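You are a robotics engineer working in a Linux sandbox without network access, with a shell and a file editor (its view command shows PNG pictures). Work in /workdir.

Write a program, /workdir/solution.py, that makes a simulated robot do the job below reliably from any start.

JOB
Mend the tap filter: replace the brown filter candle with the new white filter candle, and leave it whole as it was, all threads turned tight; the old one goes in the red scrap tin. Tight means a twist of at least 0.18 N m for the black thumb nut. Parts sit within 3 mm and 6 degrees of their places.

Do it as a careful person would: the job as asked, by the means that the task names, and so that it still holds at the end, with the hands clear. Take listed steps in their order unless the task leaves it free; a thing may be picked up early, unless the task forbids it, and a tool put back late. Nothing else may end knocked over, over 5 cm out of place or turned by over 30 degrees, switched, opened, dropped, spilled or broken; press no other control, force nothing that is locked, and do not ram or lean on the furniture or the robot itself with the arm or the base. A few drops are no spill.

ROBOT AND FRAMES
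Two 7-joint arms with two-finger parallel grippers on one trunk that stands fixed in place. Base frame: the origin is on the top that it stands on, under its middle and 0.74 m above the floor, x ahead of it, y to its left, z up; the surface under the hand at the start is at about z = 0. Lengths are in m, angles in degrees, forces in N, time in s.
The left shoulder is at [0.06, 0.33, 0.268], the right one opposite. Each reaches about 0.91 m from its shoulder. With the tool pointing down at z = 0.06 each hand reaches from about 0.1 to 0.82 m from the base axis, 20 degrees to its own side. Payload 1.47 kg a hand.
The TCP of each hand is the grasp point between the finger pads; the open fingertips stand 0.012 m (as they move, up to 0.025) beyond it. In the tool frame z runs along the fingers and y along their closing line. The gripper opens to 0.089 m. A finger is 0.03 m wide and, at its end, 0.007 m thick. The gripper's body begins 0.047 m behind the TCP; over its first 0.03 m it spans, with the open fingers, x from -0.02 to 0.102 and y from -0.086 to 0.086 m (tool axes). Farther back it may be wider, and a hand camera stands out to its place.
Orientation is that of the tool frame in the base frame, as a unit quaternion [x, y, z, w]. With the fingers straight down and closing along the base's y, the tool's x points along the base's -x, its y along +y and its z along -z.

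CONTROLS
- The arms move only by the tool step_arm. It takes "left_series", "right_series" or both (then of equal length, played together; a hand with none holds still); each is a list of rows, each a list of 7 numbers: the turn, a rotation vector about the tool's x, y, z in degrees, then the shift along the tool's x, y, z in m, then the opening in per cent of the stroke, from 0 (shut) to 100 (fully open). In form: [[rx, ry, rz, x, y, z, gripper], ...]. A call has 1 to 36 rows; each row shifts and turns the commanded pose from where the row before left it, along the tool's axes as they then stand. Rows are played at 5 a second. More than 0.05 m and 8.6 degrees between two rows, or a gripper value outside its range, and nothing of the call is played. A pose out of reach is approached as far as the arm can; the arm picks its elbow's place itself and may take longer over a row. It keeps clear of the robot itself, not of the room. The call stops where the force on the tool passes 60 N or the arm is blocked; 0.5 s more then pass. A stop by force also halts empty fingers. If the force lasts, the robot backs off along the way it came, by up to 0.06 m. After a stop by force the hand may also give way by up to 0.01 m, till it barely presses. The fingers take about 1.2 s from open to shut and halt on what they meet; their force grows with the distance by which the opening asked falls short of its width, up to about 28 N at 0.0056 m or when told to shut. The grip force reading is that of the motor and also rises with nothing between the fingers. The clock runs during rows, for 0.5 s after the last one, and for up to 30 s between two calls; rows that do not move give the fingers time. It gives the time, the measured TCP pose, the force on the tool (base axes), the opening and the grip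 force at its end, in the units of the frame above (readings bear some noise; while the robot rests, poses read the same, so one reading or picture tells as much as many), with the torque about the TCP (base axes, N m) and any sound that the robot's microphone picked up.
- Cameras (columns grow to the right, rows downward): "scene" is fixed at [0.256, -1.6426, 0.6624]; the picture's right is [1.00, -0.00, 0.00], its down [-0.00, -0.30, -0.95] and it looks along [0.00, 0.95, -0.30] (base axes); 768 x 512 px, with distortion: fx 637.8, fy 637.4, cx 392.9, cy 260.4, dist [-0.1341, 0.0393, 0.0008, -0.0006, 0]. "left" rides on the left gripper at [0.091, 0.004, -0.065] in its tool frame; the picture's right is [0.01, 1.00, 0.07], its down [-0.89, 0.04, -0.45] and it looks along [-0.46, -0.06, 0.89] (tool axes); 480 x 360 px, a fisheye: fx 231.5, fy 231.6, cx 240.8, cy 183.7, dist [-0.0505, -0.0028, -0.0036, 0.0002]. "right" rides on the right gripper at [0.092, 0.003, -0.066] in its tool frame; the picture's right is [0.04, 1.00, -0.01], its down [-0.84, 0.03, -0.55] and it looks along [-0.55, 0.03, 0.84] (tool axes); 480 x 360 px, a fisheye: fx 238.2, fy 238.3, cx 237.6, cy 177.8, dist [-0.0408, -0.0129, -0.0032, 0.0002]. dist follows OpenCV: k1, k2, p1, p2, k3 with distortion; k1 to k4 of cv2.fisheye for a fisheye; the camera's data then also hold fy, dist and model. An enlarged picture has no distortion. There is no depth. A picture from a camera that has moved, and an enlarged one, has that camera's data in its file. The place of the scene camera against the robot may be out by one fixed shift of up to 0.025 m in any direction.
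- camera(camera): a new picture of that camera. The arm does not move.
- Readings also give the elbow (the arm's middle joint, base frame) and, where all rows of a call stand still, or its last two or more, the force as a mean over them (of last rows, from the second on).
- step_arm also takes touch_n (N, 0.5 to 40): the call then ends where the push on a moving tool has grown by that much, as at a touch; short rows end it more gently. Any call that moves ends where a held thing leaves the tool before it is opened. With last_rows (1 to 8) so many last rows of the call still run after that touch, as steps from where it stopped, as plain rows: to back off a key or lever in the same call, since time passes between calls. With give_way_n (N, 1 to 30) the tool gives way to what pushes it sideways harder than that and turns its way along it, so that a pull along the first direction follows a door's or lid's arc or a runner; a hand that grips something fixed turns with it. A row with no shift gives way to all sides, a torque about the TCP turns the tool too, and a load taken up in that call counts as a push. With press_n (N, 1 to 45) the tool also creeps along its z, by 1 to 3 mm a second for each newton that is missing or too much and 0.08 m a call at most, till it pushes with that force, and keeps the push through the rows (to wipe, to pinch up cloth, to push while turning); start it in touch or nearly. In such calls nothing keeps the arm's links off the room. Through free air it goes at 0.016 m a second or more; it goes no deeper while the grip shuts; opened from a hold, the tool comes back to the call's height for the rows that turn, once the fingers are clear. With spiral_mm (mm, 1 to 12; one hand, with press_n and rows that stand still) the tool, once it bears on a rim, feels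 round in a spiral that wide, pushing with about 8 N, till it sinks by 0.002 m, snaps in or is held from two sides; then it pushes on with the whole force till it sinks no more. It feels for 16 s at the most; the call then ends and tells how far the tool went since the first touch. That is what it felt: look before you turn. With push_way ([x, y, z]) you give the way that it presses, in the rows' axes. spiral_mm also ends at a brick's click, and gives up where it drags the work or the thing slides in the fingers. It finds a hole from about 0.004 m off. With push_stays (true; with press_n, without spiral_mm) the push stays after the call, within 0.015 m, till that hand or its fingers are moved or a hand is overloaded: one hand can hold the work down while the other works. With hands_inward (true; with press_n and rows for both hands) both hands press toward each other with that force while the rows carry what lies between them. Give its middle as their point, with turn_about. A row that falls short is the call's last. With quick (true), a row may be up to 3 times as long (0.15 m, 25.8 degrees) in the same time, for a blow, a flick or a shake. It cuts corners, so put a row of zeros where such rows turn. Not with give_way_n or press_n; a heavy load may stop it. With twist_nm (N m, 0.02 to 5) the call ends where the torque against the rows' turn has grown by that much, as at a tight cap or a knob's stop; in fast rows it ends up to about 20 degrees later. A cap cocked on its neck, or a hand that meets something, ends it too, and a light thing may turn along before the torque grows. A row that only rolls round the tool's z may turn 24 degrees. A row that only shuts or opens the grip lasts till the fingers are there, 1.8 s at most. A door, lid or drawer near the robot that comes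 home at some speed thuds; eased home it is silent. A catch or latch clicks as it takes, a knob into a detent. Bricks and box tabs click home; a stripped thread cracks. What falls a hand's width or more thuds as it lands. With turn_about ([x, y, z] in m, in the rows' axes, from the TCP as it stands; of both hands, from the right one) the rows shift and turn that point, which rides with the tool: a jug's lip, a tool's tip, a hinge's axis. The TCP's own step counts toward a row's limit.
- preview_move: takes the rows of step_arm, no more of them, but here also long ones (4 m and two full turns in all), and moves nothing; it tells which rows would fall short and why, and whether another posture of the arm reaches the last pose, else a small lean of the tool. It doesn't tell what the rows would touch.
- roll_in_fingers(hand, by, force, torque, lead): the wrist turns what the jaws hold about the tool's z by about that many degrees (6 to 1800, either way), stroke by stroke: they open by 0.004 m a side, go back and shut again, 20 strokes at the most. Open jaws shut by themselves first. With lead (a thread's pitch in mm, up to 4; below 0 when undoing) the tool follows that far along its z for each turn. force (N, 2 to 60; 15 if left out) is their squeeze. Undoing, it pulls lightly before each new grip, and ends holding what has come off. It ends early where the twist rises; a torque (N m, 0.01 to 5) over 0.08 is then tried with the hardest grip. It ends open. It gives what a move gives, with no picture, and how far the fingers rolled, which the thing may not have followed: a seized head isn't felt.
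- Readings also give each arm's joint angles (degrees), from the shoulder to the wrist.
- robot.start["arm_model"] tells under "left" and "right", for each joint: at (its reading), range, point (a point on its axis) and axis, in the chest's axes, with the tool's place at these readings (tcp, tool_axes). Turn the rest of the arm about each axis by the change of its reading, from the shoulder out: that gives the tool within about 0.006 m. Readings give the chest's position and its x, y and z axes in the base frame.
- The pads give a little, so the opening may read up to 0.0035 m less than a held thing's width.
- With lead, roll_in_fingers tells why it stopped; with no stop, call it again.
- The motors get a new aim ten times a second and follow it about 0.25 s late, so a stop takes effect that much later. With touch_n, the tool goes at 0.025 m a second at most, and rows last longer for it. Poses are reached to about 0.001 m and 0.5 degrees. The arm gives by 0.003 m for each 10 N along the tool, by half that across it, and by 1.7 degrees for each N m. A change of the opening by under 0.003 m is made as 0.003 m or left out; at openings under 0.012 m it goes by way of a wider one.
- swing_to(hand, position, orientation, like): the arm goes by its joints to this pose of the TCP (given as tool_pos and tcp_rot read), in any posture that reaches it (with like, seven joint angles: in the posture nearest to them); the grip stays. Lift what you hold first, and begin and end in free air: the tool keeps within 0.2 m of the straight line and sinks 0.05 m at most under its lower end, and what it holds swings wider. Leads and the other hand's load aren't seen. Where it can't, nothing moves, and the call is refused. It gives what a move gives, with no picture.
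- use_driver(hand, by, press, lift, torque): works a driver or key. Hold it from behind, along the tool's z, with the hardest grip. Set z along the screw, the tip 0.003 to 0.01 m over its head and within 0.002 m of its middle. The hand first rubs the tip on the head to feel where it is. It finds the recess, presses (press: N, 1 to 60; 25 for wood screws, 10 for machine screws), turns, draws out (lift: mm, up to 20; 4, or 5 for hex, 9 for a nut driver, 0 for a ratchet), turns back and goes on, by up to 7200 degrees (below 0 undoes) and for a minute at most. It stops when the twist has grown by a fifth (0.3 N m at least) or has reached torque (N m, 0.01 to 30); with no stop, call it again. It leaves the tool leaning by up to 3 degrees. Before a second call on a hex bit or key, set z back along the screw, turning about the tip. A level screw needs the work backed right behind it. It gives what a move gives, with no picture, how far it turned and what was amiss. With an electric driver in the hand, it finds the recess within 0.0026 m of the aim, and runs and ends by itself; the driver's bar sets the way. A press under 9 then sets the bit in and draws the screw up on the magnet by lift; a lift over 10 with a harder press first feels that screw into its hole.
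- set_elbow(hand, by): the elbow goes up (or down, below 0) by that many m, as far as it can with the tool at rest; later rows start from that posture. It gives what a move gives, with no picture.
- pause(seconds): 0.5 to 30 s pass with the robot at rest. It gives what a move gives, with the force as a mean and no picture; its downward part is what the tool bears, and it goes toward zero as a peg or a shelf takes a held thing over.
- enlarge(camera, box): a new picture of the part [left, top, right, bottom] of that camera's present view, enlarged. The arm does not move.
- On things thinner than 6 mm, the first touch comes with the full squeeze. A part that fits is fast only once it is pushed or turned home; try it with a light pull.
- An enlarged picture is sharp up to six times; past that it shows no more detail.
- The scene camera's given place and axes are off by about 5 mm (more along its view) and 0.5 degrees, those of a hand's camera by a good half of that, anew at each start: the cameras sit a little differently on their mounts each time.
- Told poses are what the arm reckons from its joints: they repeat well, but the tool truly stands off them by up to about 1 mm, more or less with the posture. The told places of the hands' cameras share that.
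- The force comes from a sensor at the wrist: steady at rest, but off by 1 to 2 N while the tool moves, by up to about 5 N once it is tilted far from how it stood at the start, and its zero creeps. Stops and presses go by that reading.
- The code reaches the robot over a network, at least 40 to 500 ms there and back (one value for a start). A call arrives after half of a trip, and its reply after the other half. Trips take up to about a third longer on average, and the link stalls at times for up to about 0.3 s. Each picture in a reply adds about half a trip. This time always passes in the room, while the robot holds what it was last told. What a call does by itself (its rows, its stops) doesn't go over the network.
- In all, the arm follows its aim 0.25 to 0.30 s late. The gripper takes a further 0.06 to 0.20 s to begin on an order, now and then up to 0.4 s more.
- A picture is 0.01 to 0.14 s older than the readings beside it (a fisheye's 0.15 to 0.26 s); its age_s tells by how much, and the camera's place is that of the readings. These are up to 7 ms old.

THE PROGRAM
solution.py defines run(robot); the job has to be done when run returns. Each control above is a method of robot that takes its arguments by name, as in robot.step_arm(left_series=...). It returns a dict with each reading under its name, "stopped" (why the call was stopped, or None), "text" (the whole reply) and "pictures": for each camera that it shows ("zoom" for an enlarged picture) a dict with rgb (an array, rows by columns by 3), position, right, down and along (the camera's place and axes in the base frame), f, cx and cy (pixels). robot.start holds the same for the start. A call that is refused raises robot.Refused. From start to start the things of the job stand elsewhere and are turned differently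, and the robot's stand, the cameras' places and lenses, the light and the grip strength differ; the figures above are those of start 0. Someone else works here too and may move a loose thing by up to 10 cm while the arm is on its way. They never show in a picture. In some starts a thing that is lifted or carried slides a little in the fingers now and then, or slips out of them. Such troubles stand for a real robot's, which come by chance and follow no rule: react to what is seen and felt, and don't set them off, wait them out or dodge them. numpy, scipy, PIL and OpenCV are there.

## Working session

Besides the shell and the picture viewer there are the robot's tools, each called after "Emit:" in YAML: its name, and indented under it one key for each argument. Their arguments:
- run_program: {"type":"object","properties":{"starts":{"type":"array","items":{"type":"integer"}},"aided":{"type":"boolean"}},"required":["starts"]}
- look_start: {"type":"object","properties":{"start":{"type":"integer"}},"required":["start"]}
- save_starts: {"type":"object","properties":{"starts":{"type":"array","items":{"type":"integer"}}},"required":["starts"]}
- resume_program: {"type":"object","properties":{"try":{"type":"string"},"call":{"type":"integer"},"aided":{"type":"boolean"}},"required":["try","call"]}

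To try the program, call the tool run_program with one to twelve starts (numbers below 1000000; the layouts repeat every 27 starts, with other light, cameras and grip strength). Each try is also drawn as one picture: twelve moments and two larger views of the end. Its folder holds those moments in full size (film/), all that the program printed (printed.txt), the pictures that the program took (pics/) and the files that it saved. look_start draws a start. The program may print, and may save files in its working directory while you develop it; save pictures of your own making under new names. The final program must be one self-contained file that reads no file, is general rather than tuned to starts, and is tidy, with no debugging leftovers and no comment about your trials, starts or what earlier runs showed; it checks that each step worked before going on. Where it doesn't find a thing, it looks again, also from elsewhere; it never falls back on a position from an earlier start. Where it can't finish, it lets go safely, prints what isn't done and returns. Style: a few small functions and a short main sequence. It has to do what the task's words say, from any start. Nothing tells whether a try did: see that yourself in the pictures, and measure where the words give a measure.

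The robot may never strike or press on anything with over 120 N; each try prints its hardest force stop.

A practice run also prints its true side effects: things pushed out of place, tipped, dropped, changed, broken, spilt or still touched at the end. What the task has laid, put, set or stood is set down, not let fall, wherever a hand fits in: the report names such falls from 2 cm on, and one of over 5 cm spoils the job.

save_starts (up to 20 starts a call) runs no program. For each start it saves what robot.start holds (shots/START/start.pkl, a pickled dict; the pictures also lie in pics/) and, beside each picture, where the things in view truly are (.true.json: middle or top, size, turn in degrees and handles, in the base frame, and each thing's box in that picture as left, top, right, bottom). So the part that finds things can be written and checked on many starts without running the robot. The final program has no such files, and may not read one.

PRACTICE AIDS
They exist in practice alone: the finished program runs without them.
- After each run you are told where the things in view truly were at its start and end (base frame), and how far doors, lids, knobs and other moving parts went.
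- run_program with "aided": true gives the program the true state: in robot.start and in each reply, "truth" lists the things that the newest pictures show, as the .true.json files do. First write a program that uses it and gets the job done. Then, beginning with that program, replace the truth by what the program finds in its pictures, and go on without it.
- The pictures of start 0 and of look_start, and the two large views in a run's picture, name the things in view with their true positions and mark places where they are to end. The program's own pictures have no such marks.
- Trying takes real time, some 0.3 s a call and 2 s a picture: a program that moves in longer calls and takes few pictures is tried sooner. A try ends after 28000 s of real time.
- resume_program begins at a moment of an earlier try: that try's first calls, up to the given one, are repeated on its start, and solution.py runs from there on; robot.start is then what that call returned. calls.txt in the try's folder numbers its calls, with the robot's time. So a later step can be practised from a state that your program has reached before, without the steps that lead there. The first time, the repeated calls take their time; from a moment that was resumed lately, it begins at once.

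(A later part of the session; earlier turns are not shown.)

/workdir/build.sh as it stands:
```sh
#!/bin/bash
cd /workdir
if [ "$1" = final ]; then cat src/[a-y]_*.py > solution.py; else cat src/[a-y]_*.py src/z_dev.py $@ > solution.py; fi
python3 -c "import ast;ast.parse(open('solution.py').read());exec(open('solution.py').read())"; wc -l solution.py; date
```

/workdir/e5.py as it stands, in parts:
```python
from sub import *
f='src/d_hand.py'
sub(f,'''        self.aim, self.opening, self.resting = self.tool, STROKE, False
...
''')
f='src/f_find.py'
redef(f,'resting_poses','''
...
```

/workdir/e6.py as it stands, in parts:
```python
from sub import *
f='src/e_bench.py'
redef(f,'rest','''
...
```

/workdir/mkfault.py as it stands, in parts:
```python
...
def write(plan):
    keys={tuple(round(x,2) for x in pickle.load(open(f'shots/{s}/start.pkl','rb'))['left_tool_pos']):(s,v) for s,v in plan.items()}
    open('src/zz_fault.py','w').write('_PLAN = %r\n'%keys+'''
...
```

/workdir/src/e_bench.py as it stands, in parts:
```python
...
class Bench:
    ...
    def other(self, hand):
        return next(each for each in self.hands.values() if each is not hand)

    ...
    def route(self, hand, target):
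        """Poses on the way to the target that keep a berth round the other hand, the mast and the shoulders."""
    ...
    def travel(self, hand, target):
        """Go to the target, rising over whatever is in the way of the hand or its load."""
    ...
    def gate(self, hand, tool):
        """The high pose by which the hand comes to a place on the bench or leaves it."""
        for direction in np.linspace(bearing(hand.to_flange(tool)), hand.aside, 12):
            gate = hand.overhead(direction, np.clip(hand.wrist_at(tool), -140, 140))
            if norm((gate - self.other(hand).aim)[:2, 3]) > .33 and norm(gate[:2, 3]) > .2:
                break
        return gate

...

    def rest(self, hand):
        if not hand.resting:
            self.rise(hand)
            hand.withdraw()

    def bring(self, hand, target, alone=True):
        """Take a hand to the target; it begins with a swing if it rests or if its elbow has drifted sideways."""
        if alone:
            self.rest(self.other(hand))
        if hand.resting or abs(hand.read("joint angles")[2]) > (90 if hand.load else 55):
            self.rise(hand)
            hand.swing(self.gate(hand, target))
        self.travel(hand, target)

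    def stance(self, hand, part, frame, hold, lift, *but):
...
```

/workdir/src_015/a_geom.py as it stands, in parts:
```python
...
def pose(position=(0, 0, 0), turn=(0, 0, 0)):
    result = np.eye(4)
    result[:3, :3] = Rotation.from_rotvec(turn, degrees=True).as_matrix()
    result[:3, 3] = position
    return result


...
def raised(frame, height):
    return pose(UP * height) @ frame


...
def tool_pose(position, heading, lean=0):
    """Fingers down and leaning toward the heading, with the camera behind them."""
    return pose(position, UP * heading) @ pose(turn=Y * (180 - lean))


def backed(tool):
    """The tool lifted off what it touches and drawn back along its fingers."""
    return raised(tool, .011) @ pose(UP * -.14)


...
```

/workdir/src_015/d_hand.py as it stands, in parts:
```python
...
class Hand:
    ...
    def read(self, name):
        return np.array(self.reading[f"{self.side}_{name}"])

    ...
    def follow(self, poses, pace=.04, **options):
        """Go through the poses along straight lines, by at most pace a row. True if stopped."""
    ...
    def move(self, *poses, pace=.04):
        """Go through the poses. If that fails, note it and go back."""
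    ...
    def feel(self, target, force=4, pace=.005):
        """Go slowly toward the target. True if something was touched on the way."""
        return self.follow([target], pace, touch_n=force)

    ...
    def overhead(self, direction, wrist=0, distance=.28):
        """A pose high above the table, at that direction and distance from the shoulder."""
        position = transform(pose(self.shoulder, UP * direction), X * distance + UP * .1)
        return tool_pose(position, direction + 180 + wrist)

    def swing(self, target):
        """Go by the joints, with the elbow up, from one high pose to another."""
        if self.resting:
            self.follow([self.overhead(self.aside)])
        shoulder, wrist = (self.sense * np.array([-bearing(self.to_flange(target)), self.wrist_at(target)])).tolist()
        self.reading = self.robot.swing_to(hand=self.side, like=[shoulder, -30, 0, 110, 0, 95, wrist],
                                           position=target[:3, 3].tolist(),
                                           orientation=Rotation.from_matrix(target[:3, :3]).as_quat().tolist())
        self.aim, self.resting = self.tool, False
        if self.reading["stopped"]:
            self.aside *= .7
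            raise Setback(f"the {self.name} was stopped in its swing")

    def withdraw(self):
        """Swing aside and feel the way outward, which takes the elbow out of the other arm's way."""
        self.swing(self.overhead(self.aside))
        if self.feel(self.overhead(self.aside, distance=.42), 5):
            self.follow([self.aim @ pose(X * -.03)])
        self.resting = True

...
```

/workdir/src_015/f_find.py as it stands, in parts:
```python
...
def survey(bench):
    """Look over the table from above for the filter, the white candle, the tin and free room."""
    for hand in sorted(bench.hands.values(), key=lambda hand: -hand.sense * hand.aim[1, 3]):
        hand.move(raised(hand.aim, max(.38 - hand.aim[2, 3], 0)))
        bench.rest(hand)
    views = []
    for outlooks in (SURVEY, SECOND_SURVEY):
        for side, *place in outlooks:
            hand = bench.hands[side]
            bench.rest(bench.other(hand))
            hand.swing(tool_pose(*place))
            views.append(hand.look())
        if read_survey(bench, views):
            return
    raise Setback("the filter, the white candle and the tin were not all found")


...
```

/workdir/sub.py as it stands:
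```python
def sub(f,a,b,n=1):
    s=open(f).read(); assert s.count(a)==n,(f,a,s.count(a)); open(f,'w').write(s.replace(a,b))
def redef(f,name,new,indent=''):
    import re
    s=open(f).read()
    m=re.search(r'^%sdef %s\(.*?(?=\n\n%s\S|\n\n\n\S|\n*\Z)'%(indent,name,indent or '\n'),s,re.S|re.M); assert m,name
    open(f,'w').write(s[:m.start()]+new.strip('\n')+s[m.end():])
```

Emit:
run_program:
  starts: [23,13,10,21,17,20,34,35,36,41,45,49]
  aided: true

```text
start 23: the program ran to its end; ended at 827 s after 411 calls; force stops 0; side effects: none; picture: runs/016_start23/film.png
truly, at the start (base frame, m): blue filter foot middle [0.379, 0.086, 0.087], turned -11.0 degrees; white filter candle middle [0.196, 0.049, 0.056], turned 60.0 degrees; clear filter tube middle [0.379, 0.086, 0.083], turned -11.0 degrees; blue filter lid middle [0.379, 0.086, 0.142], turned -11.0 degrees; black thumb nut middle [0.379, 0.086, 0.163], turned 130.0 degrees; brown filter candle middle [0.379, 0.086, 0.083], turned -11.0 degrees; scrap top [0.667, 0.013, 0.004], turned 7.0 degrees; tap filter leaflet middle [0.359, 0.358, 0.132], turned 4.0 degrees; red scrap tin middle [0.667, 0.013, 0.014], turned 7.0 degrees
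truly, at the end (base frame, m): blue filter foot middle [0.379, 0.09, 0.087], turned -9.0 degrees; white filter candle middle [0.196, 0.049, 0.056], turned 60.0 degrees; clear filter tube middle [0.476, -0.01, 0.052], turned 27.0 degrees; blue filter lid middle [0.38, -0.046, 0.012], turned 10.0 degrees; black thumb nut middle [0.515, 0.084, 0.008], turned -109.0 degrees; brown filter candle middle [0.256, -0.176, 0.046], turned -50.0 degrees; scrap top [0.67, 0.013, 0.004], turned 6.0 degrees
truly, parts that move: brown gift mailer right back ear turns from 90 (shut) to 0 (open) degrees: 0 at the start, 0 to 0 on the way, 0 at the end; brown gift mailer lid turns from 90 (shut) to 0 (open) degrees: -0 at the start, -0 to -0 on the way, -0 at the end
Setback: the lid left the fingers.
Setback: the clear tube left the fingers.
Setback: the brown candle left the fingers.
Setback: it found no way there; nothing moved.
Setback: it found no way there; nothing moved.
Setback: it found no way there; nothing moved.
Setback: it found no way there; nothing moved.
Setback: it found no way there; nothing moved.
Setback: it found no way there; nothing moved.
Setback: it found no way there; nothing moved.
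Setback: it found no way there; nothing moved.
Setback: it found no way there; nothing moved.
Setback: it found no way there; nothing moved.
Setback: it found no way there; nothing moved.
Setback: it found no way there; nothing moved.
Setback: it found no way there; nothing moved.
Setback: it found no way there; nothing moved.
Setback: it found no way there; nothing moved.
Setback: it found no way there; nothing moved.
Setback: it found no way there; nothing moved.
Setback: it found no way there; nothing moved.
Setback: it found no way there; nothing moved.
Not done: scrap brown candle
Not done: put on white candle
Not done: put on clear tube
Not done: put on lid
Not done: put on thumb nut
Not done: tighten
Not done: check filter

start 13: the program ran to its end; ended at 999 s after 511 calls; force stops 0; side effects: tf worn was dropped, not set down; picture: runs/016_start13/film.png
truly, at the start (base frame, m): blue filter foot middle [0.416, 0.108, 0.087], turned -25.0 degrees; white filter candle middle [0.174, 0.038, 0.056], turned -8.0 degrees; clear filter tube middle [0.416, 0.108, 0.084], turned -25.0 degrees; blue filter lid middle [0.416, 0.108, 0.143], turned -25.0 degrees; black thumb nut middle [0.416, 0.108, 0.166], turned -140.0 degrees; brown filter candle middle [0.416, 0.108, 0.084], turned -25.0 degrees; scrap top [0.653, 0.138, 0.004], turned 25.0 degrees; tap filter leaflet middle [0.386, 0.39, 0.132], turned 11.0 degrees; candle board middle [0.211, 0.064, 0.013], turned 9.0 degrees
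truly, at the end (base frame, m): blue filter foot middle [0.416, 0.109, 0.087], turned -25.0 degrees; white filter candle middle [0.415, 0.109, 0.084], turned -93.0 degrees; clear filter tube middle [0.416, 0.109, 0.084], turned 78.0 degrees; blue filter lid middle [0.416, 0.109, 0.143], turned -29.0 degrees; black thumb nut middle [0.416, 0.109, 0.164], turned 61.0 degrees; brown filter candle middle [0.661, 0.158, 0.021], turned -67.0 degrees; scrap top [0.653, 0.138, 0.004], turned 25.0 degrees; tap filter leaflet middle [0.386, 0.39, 0.132], turned 11.0 degrees
truly, parts that move: brown gift mailer front wall turns from 90 (shut) to 0 (open) degrees: 0 at the start, 0 to 0 on the way, 0 at the end; brown gift mailer right front ear turns from 90 (shut) to 0 (open) degrees: -0 at the start, -0 to -0 on the way, -0 at the end
Setback: the clear tube left the fingers.
Setback: the brown candle left the fingers.
Setback: the white candle left the fingers.

start 10: the program ran to its end; ended at 1152 s after 593 calls; force stops 0; side effects: none; picture: runs/016_start10/film.png
truly, at the start (base frame, m): blue filter foot middle [0.308, -0.293, 0.086], turned -97.0 degrees; white filter candle middle [0.283, -0.117, 0.056], turned -75.0 degrees; clear filter tube middle [0.308, -0.293, 0.083], turned -97.0 degrees; blue filter lid middle [0.308, -0.293, 0.141], turned -97.0 degrees; black thumb nut middle [0.308, -0.293, 0.162], turned -126.0 degrees; brown filter candle middle [0.308, -0.293, 0.083], turned -97.0 degrees; scrap top [0.513, -0.463, 0.004], turned -18.0 degrees; candle board middle [0.249, -0.089, 0.013], turned -63.0 degrees; tap filter leaflet middle [0.593, -0.049, 0.132], turned -43.0 degrees; red scrap tin middle [0.513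, -0.463, 0.015], turned -18.0 degrees
truly, at the end (base frame, m): blue filter foot middle [0.308, -0.294, 0.086], turned -97.0 degrees; white filter candle middle [0.308, -0.293, 0.083], turned -173.0 degrees; clear filter tube middle [0.308, -0.293, 0.083], turned -51.0 degrees; blue filter lid middle [0.308, -0.294, 0.141], turned -25.0 degrees; black thumb nut middle [0.308, -0.294, 0.161], turned -111.0 degrees; brown filter candle middle [0.513, -0.464, 0.049], turned 24.0 degrees; scrap top [0.513, -0.463, 0.004], turned -18.0 degrees
truly, parts that move: brown gift mailer lid turns from 90 (shut) to 0 (open) degrees: -0 at the start, -0 to -0 on the way, -0 at the end; brown gift mailer left lid wing turns from 90 (shut) to 0 (open) degrees: 0 at the start, 0 to 0 on the way, 0 at the end; brown gift mailer right outer wall turns from 90 (shut) to 0 (open) degrees: -0 at the start, -0 to -0 on the way, -0 at the end; brown gift mailer left outer wall turns from 90 (shut) to 0 (open) degrees: -0 at the start, -0 to -0 on the way, -0 at the end; brown gift mailer left inner wall turns from 90 (shut) to 0 (open) degrees: 0 at the start, 0 to 0 on the way, 0 at the end
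Setback: the lid left the fingers.
Setback: the clear tube left the fingers.
Setback: the white candle left the fingers.

start 21: the program ran to its end; ended at 1293 s after 665 calls; force stops 0; side effects: tf glass was dropped, not set down; tf worn was dropped, not set down; tf candle was dropped, not set down; picture: runs/016_start21/film.png
truly, at the start (base frame, m): blue filter foot middle [0.238, -0.287, 0.082], turned -79.0 degrees; white filter candle middle [0.115, -0.02, 0.053], turned -19.0 degrees; clear filter tube middle [0.238, -0.287, 0.079], turned -79.0 degrees; blue filter lid middle [0.238, -0.287, 0.135], turned -79.0 degrees; black thumb nut middle [0.238, -0.287, 0.155], turned -79.0 degrees; brown filter candle middle [0.238, -0.287, 0.079], turned -79.0 degrees; scrap top [0.382, -0.43, 0.003], turned -45.0 degrees; tap filter leaflet middle [0.562, -0.1, 0.132], turned -57.0 degrees; red scrap tin middle [0.382, -0.43, 0.014], turned -45.0 degrees
truly, at the end (base frame, m): 
truly, parts that move: brown gift mailer front wall turns from 90 (shut) to 0 (open) degrees: 0 at the start, 0 to 0 on the way, 0 at the end
Setback: the brown candle left the fingers.
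Setback: the white candle left the fingers.
Setback: the clear tube is not where it was.
Setback: the clear tube left the fingers.
Setback: the thumb nut is not where it was.

start 17: the program ran to its end; ended at 1301 s after 619 calls; force stops 0; side effects: none; picture: runs/016_start17/film.png
truly, at the start (base frame, m): blue filter foot middle [0.408, -0.125, 0.079], turned -68.0 degrees; white filter candle middle [0.188, -0.014, 0.049], turned 28.0 degrees; clear filter tube middle [0.408, -0.125, 0.076], turned -68.0 degrees; blue filter lid middle [0.408, -0.125, 0.134], turned -68.0 degrees; black thumb nut middle [0.408, -0.125, 0.156], turned 170.0 degrees; brown filter candle middle [0.408, -0.125, 0.076], turned -68.0 degrees; scrap top [0.484, -0.362, -0.002], turned -52.0 degrees; tap filter leaflet middle [0.579, 0.033, 0.126], turned -36.0 degrees; candle board middle [0.191, -0.05, 0.006], turned -89.0 degrees
truly, at the end (base frame, m): blue filter foot middle [0.415, -0.133, 0.079], turned -68.0 degrees; white filter candle middle [0.416, -0.133, 0.076], turned 28.0 degrees; clear filter tube middle [0.415, -0.134, 0.076], turned -46.0 degrees; blue filter lid middle [0.415, -0.134, 0.133], turned -69.0 degrees; black thumb nut middle [0.415, -0.133, 0.153], turned -26.0 degrees; brown filter candle middle [0.483, -0.365, 0.043], turned -86.0 degrees; scrap top [0.484, -0.364, -0.002], turned -52.0 degrees
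truly, parts that move: brown gift mailer back wall turns from 90 (shut) to 0 (open) degrees: -0 at the start, -0 to -0 on the way, -0 at the end; brown gift mailer right inner wall turns from 90 (shut) to 0 (open) degrees: 0 at the start, 0 to 0 on the way, 0 at the end; brown gift mailer lid turns from 90 (shut) to 0 (open) degrees: -0 at the start, -0 to -0 on the way, -0 at the end; brown gift mailer tuck flap turns from 90 (shut) to 0 (open) degrees: -0 at the start, -0 to -0 on the way, -0 at the end; brown gift mailer left outer wall turns from 90 (shut) to 0 (open) degrees: -0 at the start, -0 to -0 on the way, -0 at the end
Setback: the clear tube left the fingers.
Setback: the brown candle left the fingers.
Setback: the lid left the fingers.
Setback: the thumb nut is not where it was.

start 20: the program ran to its end; ended at 1290 s after 581 calls; force stops 0; side effects: none; picture: runs/016_start20/film.png
truly, at the start (base frame, m): blue filter foot middle [0.191, 0.046, 0.077], turned -77.0 degrees; white filter candle middle [0.209, 0.211, 0.047], turned 84.0 degrees; clear filter tube middle [0.191, 0.046, 0.074], turned -77.0 degrees; blue filter lid middle [0.191, 0.046, 0.131], turned -77.0 degrees; black thumb nut middle [0.191, 0.046, 0.153], turned -41.0 degrees; brown filter candle middle [0.191, 0.046, 0.074], turned -77.0 degrees; scrap top [0.259, -0.18, -0.003], turned -132.0 degrees; tap filter leaflet middle [0.511, -0.04, 0.125], turned -94.0 degrees; candle board middle [0.26, 0.201, 0.005], turned -138.0 degrees; red scrap tin middle [0.259, -0.18, 0.008], turned -132.0 degrees
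truly, at the end (base frame, m): blue filter foot middle [0.192, 0.051, 0.077], turned -76.0 degrees; white filter candle middle [0.192, 0.051, 0.074], turned 85.0 degrees; clear filter tube middle [0.192, 0.051, 0.073], turned -152.0 degrees; blue filter lid middle [0.192, 0.05, 0.131], turned -75.0 degrees; black thumb nut middle [0.192, 0.051, 0.15], turned -177.0 degrees; brown filter candle middle [0.261, -0.192, 0.041], turned 37.0 degrees; scrap top [0.261, -0.191, -0.003], turned -134.0 degrees; pink wrapped soap middle [0.276, 0.682, 0.002], turned -102.0 degrees; folded red t-shirt middle [0.053, 0.754, 0.002], turned -95.0 degrees
truly, parts that move: brown gift mailer lid turns from 90 (shut) to 0 (open) degrees: 0 at the start, 0 to 0 on the way, 0 at the end; brown gift mailer left lid wing turns from 90 (shut) to 0 (open) degrees: 0 at the start, 0 to 0 on the way, 0 at the end
Setback: the lid left the fingers.
Setback: the brown candle left the fingers.
Setback: the clear tube left the fingers.

start 34: the program ran to its end; ended at 635 s after 354 calls; force stops 0; side effects: none; picture: runs/016_start34/film.png
truly, at the start (base frame, m): blue filter foot middle [0.51, 0.093, 0.08], turned -2.0 degrees; white filter candle middle [0.322, -0.035, 0.049], turned -107.0 degrees; clear filter tube middle [0.51, 0.093, 0.077], turned -2.0 degrees; blue filter lid middle [0.51, 0.093, 0.137], turned -2.0 degrees; black thumb nut middle [0.51, 0.093, 0.16], turned -10.0 degrees; brown filter candle middle [0.51, 0.093, 0.077], turned -2.0 degrees; scrap top [0.786, 0.022, -0.004], turned 3.0 degrees; tap filter leaflet middle [0.555, 0.32, 0.124], turned 0.0 degrees; candle board middle [0.264, -0.018, 0.005], turned 30.0 degrees
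truly, at the end (base frame, m): blue filter foot middle [0.51, 0.093, 0.08], turned -2.0 degrees; white filter candle middle [0.511, 0.094, 0.077], turned -77.0 degrees; clear filter tube middle [0.511, 0.093, 0.077], turned -95.0 degrees; blue filter lid middle [0.511, 0.093, 0.137], turned -6.0 degrees; black thumb nut middle [0.51, 0.093, 0.158], turned 39.0 degrees; brown filter candle middle [0.789, 0.019, 0.043], turned -3.0 degrees; scrap top [0.786, 0.022, -0.004], turned 3.0 degrees
truly, parts that move: brown gift mailer lid turns from 90 (shut) to 0 (open) degrees: -0 at the start, -0 to -0 on the way, -0 at the end; brown gift mailer left outer wall turns from 90 (shut) to 0 (open) degrees: -0 at the start, -0 to -0 on the way, -0 at the end

start 35: the program ran to its end; ended at 645 s after 361 calls; force stops 0; side effects: none; picture: runs/016_start35/film.png
truly, at the start (base frame, m): blue filter foot middle [0.434, -0.098, 0.08], turned -84.0 degrees; white filter candle middle [0.191, -0.056, 0.049], turned 146.0 degrees; clear filter tube middle [0.434, -0.098, 0.076], turned -84.0 degrees; blue filter lid middle [0.434, -0.098, 0.135], turned -84.0 degrees; black thumb nut middle [0.434, -0.098, 0.157], turned -85.0 degrees; brown filter candle middle [0.434, -0.098, 0.076], turned -84.0 degrees; scrap top [0.592, -0.308, -0.003], turned -46.0 degrees; tap filter leaflet middle [0.633, 0.031, 0.126], turned -32.0 degrees; candle board middle [0.244, -0.072, 0.006], turned -49.0 degrees; red scrap tin middle [0.592, -0.308, 0.007], turned -46.0 degrees
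truly, at the end (base frame, m): blue filter foot middle [0.437, -0.101, 0.08], turned -85.0 degrees; white filter candle middle [0.436, -0.1, 0.076], turned 130.0 degrees; clear filter tube middle [0.437, -0.1, 0.076], turned -129.0 degrees; blue filter lid middle [0.437, -0.1, 0.135], turned -174.0 degrees; black thumb nut middle [0.437, -0.101, 0.155], turned 97.0 degrees; brown filter candle middle [0.591, -0.309, 0.043], turned -82.0 degrees; scrap top [0.592, -0.308, -0.003], turned -46.0 degrees

start 36: the program ran to its end; ended at 635 s after 346 calls; force stops 0; side effects: none; picture: runs/016_start36/film.png
truly, at the start (base frame, m): blue filter foot middle [0.299, -0.11, 0.076], turned 18.0 degrees; white filter candle middle [0.112, 0.076, 0.047], turned -28.0 degrees; clear filter tube middle [0.299, -0.11, 0.073], turned 18.0 degrees; blue filter lid middle [0.299, -0.11, 0.13], turned 18.0 degrees; black thumb nut middle [0.299, -0.11, 0.152], turned -109.0 degrees; brown filter candle middle [0.299, -0.11, 0.073], turned 18.0 degrees; scrap top [0.479, -0.23, -0.003], turned -60.0 degrees; tap filter leaflet middle [0.508, 0.109, 0.125], turned -34.0 degrees; red scrap tin middle [0.479, -0.23, 0.007], turned -60.0 degrees; candle board middle [0.144, 0.081, 0.005], turned -9.0 degrees
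truly, at the end (base frame, m): blue filter foot middle [0.3, -0.112, 0.076], turned 18.0 degrees; white filter candle middle [0.3, -0.111, 0.073], turned -59.0 degrees; clear filter tube middle [0.3, -0.111, 0.073], turned 3.0 degrees; blue filter lid middle [0.3, -0.112, 0.13], turned 2.0 degrees; black thumb nut middle [0.3, -0.112, 0.15], turned -82.0 degrees; brown filter candle middle [0.478, -0.229, 0.041], turned 18.0 degrees; scrap top [0.479, -0.23, -0.003], turned -60.0 degrees
truly, parts that move: brown gift mailer back wall turns from 90 (shut) to 0 (open) degrees: -0 at the start, -0 to -0 on the way, -0 at the end; brown gift mailer lid turns from 90 (shut) to 0 (open) degrees: -0 at the start, -0 to -0 on the way, -0 at the end; brown gift mailer right inner wall turns from 90 (shut) to 0 (open) degrees: 0 at the start, 0 to 0 on the way, 0 at the end

start 41: the program ran to its end; ended at 731 s after 376 calls; force stops 0; side effects: none; picture: runs/016_start41/film.png
truly, at the start (base frame, m): blue filter foot middle [0.362, -0.143, 0.075], turned -56.0 degrees; white filter candle middle [0.203, 0.006, 0.046], turned 24.0 degrees; clear filter tube middle [0.362, -0.143, 0.072], turned -56.0 degrees; blue filter lid middle [0.362, -0.143, 0.128], turned -56.0 degrees; black thumb nut middle [0.362, -0.143, 0.149], turned 60.0 degrees; brown filter candle middle [0.362, -0.143, 0.072], turned -56.0 degrees; scrap top [0.439, -0.345, -0.004], turned -67.0 degrees; tap filter leaflet middle [0.575, 0.025, 0.125], turned -47.0 degrees; red scrap tin middle [0.439, -0.345, 0.007], turned -67.0 degrees; candle board middle [0.169, -0.019, 0.004], turned -50.0 degrees
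truly, at the end (base frame, m): blue filter foot middle [0.362, -0.143, 0.075], turned -55.0 degrees; white filter candle middle [0.362, -0.143, 0.072], turned -5.0 degrees; clear filter tube middle [0.362, -0.143, 0.072], turned -38.0 degrees; blue filter lid middle [0.362, -0.143, 0.128], turned -57.0 degrees; black thumb nut middle [0.362, -0.143, 0.147], turned -72.0 degrees; brown filter candle middle [0.439, -0.344, 0.04], turned -27.0 degrees; scrap top [0.439, -0.345, -0.004], turned -67.0 degrees

start 45: the program ran to its end; ended at 747 s after 372 calls; force stops 0; side effects: none; picture: runs/016_start45/film.png
truly, at the start (base frame, m): blue filter foot middle [0.178, 0.047, 0.08], turned -127.0 degrees; white filter candle middle [0.309, 0.254, 0.05], turned -139.0 degrees; clear filter tube middle [0.178, 0.047, 0.076], turned -127.0 degrees; blue filter lid middle [0.178, 0.047, 0.134], turned -127.0 degrees; black thumb nut middle [0.178, 0.047, 0.156], turned 119.0 degrees; brown filter candle middle [0.178, 0.047, 0.076], turned -127.0 degrees; scrap top [0.205, -0.185, -0.001], turned -106.0 degrees; candle board middle [0.273, 0.284, 0.007], turned -107.0 degrees; tap filter leaflet middle [0.527, 0.016, 0.127], turned -108.0 degrees; red scrap tin middle [0.205, -0.185, 0.011], turned -106.0 degrees
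truly, at the end (base frame, m): blue filter foot middle [0.178, 0.048, 0.08], turned -126.0 degrees; white filter candle middle [0.179, 0.047, 0.076], turned 161.0 degrees; clear filter tube middle [0.178, 0.047, 0.076], turned 143.0 degrees; blue filter lid middle [0.178, 0.047, 0.134], turned 173.0 degrees; black thumb nut middle [0.178, 0.048, 0.154], turned 17.0 degrees; brown filter candle middle [0.202, -0.186, 0.044], turned -51.0 degrees; scrap top [0.205, -0.185, -0.001], turned -106.0 degrees; pink wrapped soap middle [0.326, 0.722, 0.005], turned -79.0 degrees; folded red t-shirt middle [0.151, 0.799, 0.005], turned -103.0 degrees

start 49: the program ran to its end; ended at 754 s after 348 calls; force stops 0; side effects: none; picture: runs/016_start49/film.png
truly, at the start (base frame, m): blue filter foot middle [0.351, -0.252, 0.085], turned -38.0 degrees; white filter candle middle [0.212, -0.093, 0.054], turned -29.0 degrees; clear filter tube middle [0.351, -0.252, 0.082], turned -38.0 degrees; blue filter lid middle [0.351, -0.252, 0.142], turned -38.0 degrees; black thumb nut middle [0.351, -0.252, 0.163], turned 41.0 degrees; brown filter candle middle [0.351, -0.252, 0.082], turned -38.0 degrees; scrap top [0.411, -0.52, 0.001], turned -54.0 degrees; tap filter leaflet middle [0.567, -0.123, 0.13], turned -48.0 degrees; candle board middle [0.174, -0.083, 0.01], turned -50.0 degrees
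truly, at the end (base frame, m): blue filter foot middle [0.353, -0.255, 0.085], turned -38.0 degrees; white filter candle middle [0.353, -0.255, 0.082], turned -45.0 degrees; clear filter tube middle [0.353, -0.255, 0.082], turned -23.0 degrees; blue filter lid middle [0.353, -0.255, 0.142], turned -54.0 degrees; black thumb nut middle [0.353, -0.255, 0.163], turned 56.0 degrees; brown filter candle middle [0.41, -0.517, 0.048], turned -83.0 degrees; scrap top [0.411, -0.52, 0.001], turned -54.0 degrees; red scrap tin middle [0.411, -0.52, 0.013], turned -54.0 degrees
truly, parts that move: brown gift mailer right wall top turns from 90 (shut) to 0 (open) degrees: 0 at the start, 0 to 0 on the way, 0 at the end; brown gift mailer right inner wall turns from 90 (shut) to 0 (open) degrees: 0 at the start, 0 to 0 on the way, 0 at the end; brown gift mailer right outer wall turns from 90 (shut) to 0 (open) degrees: -0 at the start, -0 to -0 on the way, -0 at the end; brown gift mailer back wall turns from 90 (shut) to 0 (open) degrees: -0 at the start, -0 to -0 on the way, -0 at the end; brown gift mailer left back ear turns from 90 (shut) to 0 (open) degrees: 0 at the start, 0 to 0 on the way, 0 at the end
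```

```bash
cd /workdir && n=$(grep -n 'REFUSED' runs/016_start23/log.txt | head -1 | cut -d: -f1); head -$((n+14)) runs/016_start23/log.txt | grep -E '^(#|   c|  T |!!)' | sed -E 's/ F \[[^]]*\] Tz [^ ]*//; s/, / /g' | tail -32 | cut -c1-220; tail -4 runs/016_start23/log.txt | cut -c1-150; grep -E '^   c.* l ' runs/016_start23/log.txt | tail -1 | cut -c1-150;  grep -E '^   c.* r ' runs/016_start23/log.txt | tail -1 | cut -c1-150
```

```text
   c361 t759 r step_ 13 [0.2953 -0.0898 0.1304] h-105 l0.6 w 0.0356 j [12 -21 34 152 15 47 -41] 
  T brown filter candle [0.319 0.049 0.351] -> [0.295 -0.092 0.08] yaw -50.0 tilt 176
   c365 t762 r step_ 1 [0.2937 -0.0926 0.1306] h-105 l5.9 w 0.0356 j [16 -25 30 157 22 42 -48] 
   c366 t764 r step_ 6 ('touch_n' 4) [0.294 -0.0928 0.1033] h-105 l5.9 w 0.0356 j [15 -20 31 158 22 36 -48] 
   c367 t766 r step_ 12 ('touch_n' 4) [0.2947 -0.0923 0.0966] h-105 l5.9 w 0.0356 j [15 -18 32 159 22 34 -47] STOP row 6 (right hand): the force on the tool changed by as much as was asked; the 
   c368 t767 r step_ 1 [0.2947 -0.0923 0.0965] h-105 l5.9 w 0.0548 j [15 -18 32 159 22 34 -47] 
   c369 t768 r step_ 2 [0.2938 -0.0929 0.1364] h-105 l6.5 w 0.0548 j [17 -26 29 157 22 43 -48] 
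## scrap brown candle c369 t768
   c370 t771 r step_ 11 [0.288 -0.091 0.1365] h-180 l20.0 w 0.0548 j [3 -45 58 162 35 37 30] 
  T brown filter candle [0.295 -0.092 0.08] -> [0.296 -0.089 0.046] yaw -50.0 tilt 180
   c374 t775 r step_ 1 [0.2877 -0.0886 0.1363] h-180 l20.0 w 0.0468 j [3 -44 59 162 35 37 30] 
   c375 t777 r step_ 9 ('touch_n' 4) [0.2871 -0.0886 0.0928] h-180 l20.0 w 0.0468 j [-2 -36 68 164 36 26 32] 
   c376 t778 r step_ 1 [0.2871 -0.0886 0.0927] h-180 l20.1 w 0.0356 j [-2 -36 68 164 36 25 32] 
   c377 t780 r step_ 4 [0.2869 -0.0891 0.1284] h-180 l20.0 w 0.0356 j [3 -43 60 163 35 35 31] 
   c378 t785 r step_ 21 [0.6626 0.012 0.1391] h-180 l20.0 w 0.0356 j [-114 -47 134 85 30 44 16] 
   c379 t786 r step_ 1 [0.6623 0.0117 0.139] h-180 l20.0 w 0.0356 j [-114 -47 134 85 30 44 16] 
   c380 t787 r step_ 1 ('touch_n' 4) [0.6624 0.0121 0.1376] h-180 l20.2 w 0.0356 j [-114 -48 134 85 30 44 17] 
  T brown filter candle [0.296 -0.089 0.046] -> [0.671 0.012 0.09] yaw -50.0 tilt 180
   c384 t794 r step_ 20 [0.2924 -0.1752 0.3682] h-180 l0.4 w 0.0356 j [-92 49 149 125 -23 98 63] 
!! REFUSED swing_to it found no way there; nothing moved
!! Setback: it found no way there; nothing moved. c384
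# let_go c384 t794
## scrap brown candle c384 t794
!! REFUSED swing_to it found no way there; nothing moved
!! Setback: it found no way there; nothing moved. c384
# let_go c384 t794
# park right hand c384 t794
!! REFUSED swing_to it found no way there; nothing moved
!! Setback: it found no way there; nothing moved. c384
# let_go c384 t794
## scrap brown candle c384 t794
!! REFUSED swing_to it found no way there; nothing moved
!! Not done: put on thumb nut c392
!! Not done: tighten c392
!! Not done: check filter c392
END real 1207 s cpu 132
   c360 t756 l step_ 28 ('touch_n', 5) [0.2703, 0.6937, 0.3682] h-120 l0.2 F [-0.1, 0.1, -0.6] Tz 0.01 w 0.0552 j [-42, -11, -16, 105, -3, 86, 3] 
   c392 t827 r step_ 29 ('touch_n', 5) [0.2695, -0.6939, 0.3676] h-240 l0.4 F [0.3, -0.6, 0.1] Tz -0.02 w 0.0856 j [-43, -11, -15, 105, -3, 86, 3] 
```

```bash
cd /workdir && grep -E '^(!!| = seek|## )' runs/016_start21/log.txt | cut -c1-130 | tail -20; tail -8 runs/016_start21/log.txt | cut -c1-130; grep -B3 -A1 "not where" runs/016_start{21,17}/log.txt -h | cut -c1-130
```

```text
!! SOUGHT white candle #381 true [0.115, -0.02, 0.053] tilt 0 from place 0.266 foot 0.296 tin 0.490
## put_on white candle c326 t605
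## put_on clear tube c346 t636
!! Setback: the clear tube is not where it was. c350
 = seek clear tube  err [-0.3, 0.4, -0.5] tilt 0.0 true 0
!! SOUGHT clear tube #564 true [0.453, -0.228, 0.049] tilt 0 from place 0.062 foot 0.222 tin 0.216
## put_on clear tube c387 t730
!! INJECT drop put_on clear tube [0.3944, -0.2439, 0.177]
!! Setback: the clear tube left the fingers. c398
 = seek clear tube  err [-71.7, 75.4, -24.7] tilt 90.6 true 0
!! SOUGHT clear tube #724 true [0.453, -0.228, 0.049] tilt 0 from place 0.060 foot 0.223 tin 0.216
## put_on clear tube c469 t910
## put_on lid c494 t958
## put_on thumb nut c518 t988
!! Setback: the thumb nut is not where it was. c524
 = seek thumb nut  err [1.0, -1.2, -0.8] tilt 0.0 true 0
!! SOUGHT thumb nut #977 true [0.402, -0.295, 0.008] tilt 0 from place 0.029 foot 0.164 tin 0.138
## put_on thumb nut c559 t1079
## tighten c585 t1118
## check_filter c644 t1242
  fit#1000 support 0.26 moved [0.1, 0.2, -1.4]
# let_go c660 t1279
   c661 t1281 r step_ 1 [0.2394, -0.2889, 0.2104] h-165 l0.0 F [-0.8, -0.5, 1.3] Tz 0.01 w 0.0744 j [25, -66, -9, 165, -8, 81, 7] 
   c662 t1282 r step_ 2 [0.2388, -0.2893, 0.2506] h-165 l0.1 F [-1.3, -0.7, 1.1] Tz 0.0 w 0.0744 j [25, -64, -8, 158, -7, 87, 7] 
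   c663 t1284 r step_ 8 [0.3334, -0.2671, 0.3675] h-165 l0.1 F [-1.1, -0.2, 0.8] Tz 0.01 w 0.0744 j [28, -38, -10, 127, -6, 91, 5]
   c664 t1287 r swing 0 [0.1993, -0.5727, 0.3681] h-240 l0.3 F [-1.0, -0.5, 1.4] Tz 0.01 w 0.0744 j [-44, -38, -10, 126, -6, 92, 8
   c665 t1293 r step_ 29 ('touch_n', 5) [0.2695, -0.6925, 0.3686] h-240 l0.3 F [-1.1, -0.3, 1.2] Tz 0.01 w 0.0744 j [-42, -12, -16
END real 2166 s cpu 204
  search#405 1 score 0.34 [412.0, -202.0, -0.4]
  fit#406 support 0.04 moved [0.0, 0.2, 0.1]
  fit#407 support 0.10 moved [0.2, 2.8, 0.1]
!! Setback: the clear tube is not where it was. c350
# let_go c350 t640
--
  search#768 1 score 0.13 [387.0, -297.0, -0.4]
  fit#769 support 0.02 moved [-0.1, 0.4, 0.0]
  fit#770 support 0.06 moved [-1.0, -0.1, 0.0]
!! Setback: the thumb nut is not where it was. c524
# let_go c524 t993
--
  search#751 1 score 0.15 [378.0, -255.0, -6.1]
  fit#752 support 0.04 moved [-0.8, 0.3, 0.0]
  fit#753 support 0.04 moved [0.8, -0.2, -0.0]
!! Setback: the thumb nut is not where it was. c477
# let_go c477 t990
```

```bash
cd /workdir && grep -c REFUSED runs/*/log.txt | grep -v ':0' | paste -sd' '; cat > e7.py <<'EOF'
from sub import *
import re
f='src/e_bench.py'
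redef(f,'rise','''
    def swing(self, hand, target):
        """Come in from the rest or up from the bench, then go to a high pose, by the joints if there is such a way."""
        if hand.resting:
            hand.resting = False
            hand.follow([hand.overhead(hand.aside)])
        if hand.aim[2, 3] < .12 and not hand.opening:
            hand.follow([raised(hand.aim, .011), backed(hand.aim)], .012)
        if hand.aim[2, 3] < .35:
            self.travel(hand, self.gate(hand, hand.aim))
        try:
            hand.swing(target)
        except hand.robot.Refused:
            hand.move(*self.route(hand, target))
''','    ')
redef(f,'rest','''
    def rest(self, hand):
        """Swing a hand aside and feel the way outward, which takes its elbow out of the other arm's way."""
        if not hand.resting:
            self.swing(hand, hand.overhead(hand.aside))
            if hand.feel(hand.overhead(hand.aside, distance=.42), 5):
                hand.follow([hand.aim @ pose(X * -.03)])
            hand.resting = True
''','    ')
redef(f,'bring','''
    def bring(self, hand, target, alone=True):
        """Take a hand to the target; it begins with a swing if it rests, or is empty with its elbow gone sideways."""
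        if alone:
            self.rest(self.other(hand))
        if hand.resting or (abs(hand.read("joint angles")[2]) > 55 and not hand.load):
            self.swing(hand, self.gate(hand, target))
        self.travel(hand, target)
''','    ')
f='src/d_hand.py'
s=open(f).read(); s=re.sub(r'    def withdraw.*?(?=    def view)','',s,flags=re.S); open(f,'w').write(s)
sub(f,'''        if self.resting:
            self.follow([self.overhead(self.aside)])
''','')
sub(f,"self.aim, self.resting = self.tool, False","self.aim = self.tool")
sub('src/f_find.py',"hand.swing(tool_pose(*place))","bench.swing(hand, tool_pose(*place))")
EOF
python3 e7.py && ./build.sh && python3 mock.py 2>&1 | tail -3 | cut -c1-200; python3 jstat.py 016
```

```text
runs/016_start23/log.txt:19
1417 solution.py
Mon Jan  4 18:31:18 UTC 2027
Setback: the lid left the fingers.
Setback: the thumb nut left the fingers.
016.10 22 -8 49 18 -48 -25 -47 18 -9 50 -34 -32 -46 -44 -51 -39 | l j1 -44..92 j2<48 r j1 -75..79 j2<12
016.13 -34 -16 -51 -15 -16 58 28 54 0 96 20 16 16 20 28 19 | l j1 -44..92 j2<43 r j1 -44..59 j2<36
016.17 -22 14 44 -16 13 50 20 -47 104 40 34 19 17 41 51 62 29 | l j1 -45..58 j2<57 r j1 -45..64 j2<56
016.20 -27 -16 -44 -24 -40 35 30 -86 -34 -15 -106 22 28 22 58 38 | l j1 -44..170 j2<27 r j1 -44..81 j2<39
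016.21 28 -2 -45 -92 -35 21 -61 -33 110 -13 39 65 -18 -22 40 19 -43 -38 | l j1 -44..58 j2<30 r j1 -60..108 j2<28
016.23 31 -16 17 -16 -17 -16 33 -27 53 149 0 0 0 0 149 | l j1 -44..64 j2<43 r j1 -114..91 j2<53
016.34 -42 -16 -76 -36 -47 -46 -32 9 -4 6 10 22 -16 | l j1 -44..94 j2<53 r j1 -44..42 j2<26
016.35 -32 8 31 -16 35 30 39 50 29 12 8 18 17 | l j1 -44..48 j2<26 r j1 -44..61 j2<24
016.36 -42 0 110 39 19 11 13 52 22 20 20 115 45 | l j1 -45..42 j2<9 r j1 -44..74 j2<18
016.41 30 -8 -109 -45 48 21 14 24 10 -16 -25 38 -16 | l j1 -45..175 j2<57 r j1 -54..44 j2<20
016.45 -25 -16 -43 -20 9 36 34 25 27 26 19 56 44 | l j1 -44..114 j2<39 r j1 -44..77 j2<-1
016.49 23 10 -70 160 12 16 -24 39 10 22 20 -72 159 | l j1 -92..139 j2<42 r j1 -56..38 j2<12
```

View /workdir/runs/016_start21/film.png

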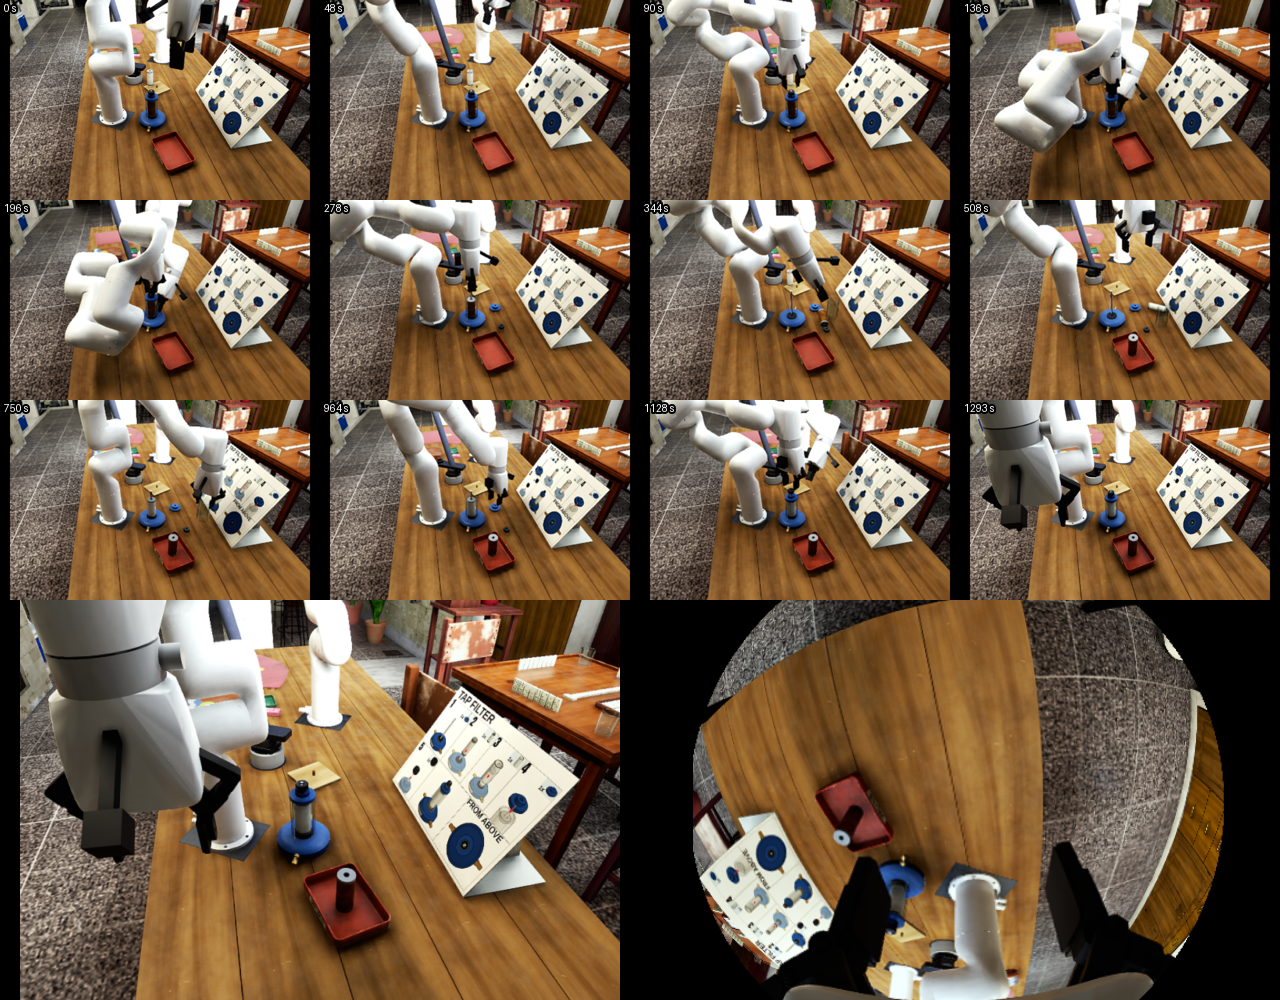

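```bash
cd /workdir && cp -r src src_016 && ./build.sh final && awk 'length>120' solution.py | wc -l && python3 -m pyflakes solution.py 2>&1 | head -5; grep -n "open(\|pickle\|truth" solution.py | head
```

```text
1312 solution.py
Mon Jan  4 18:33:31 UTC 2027
0
python3.13: No module named pyflakes
```

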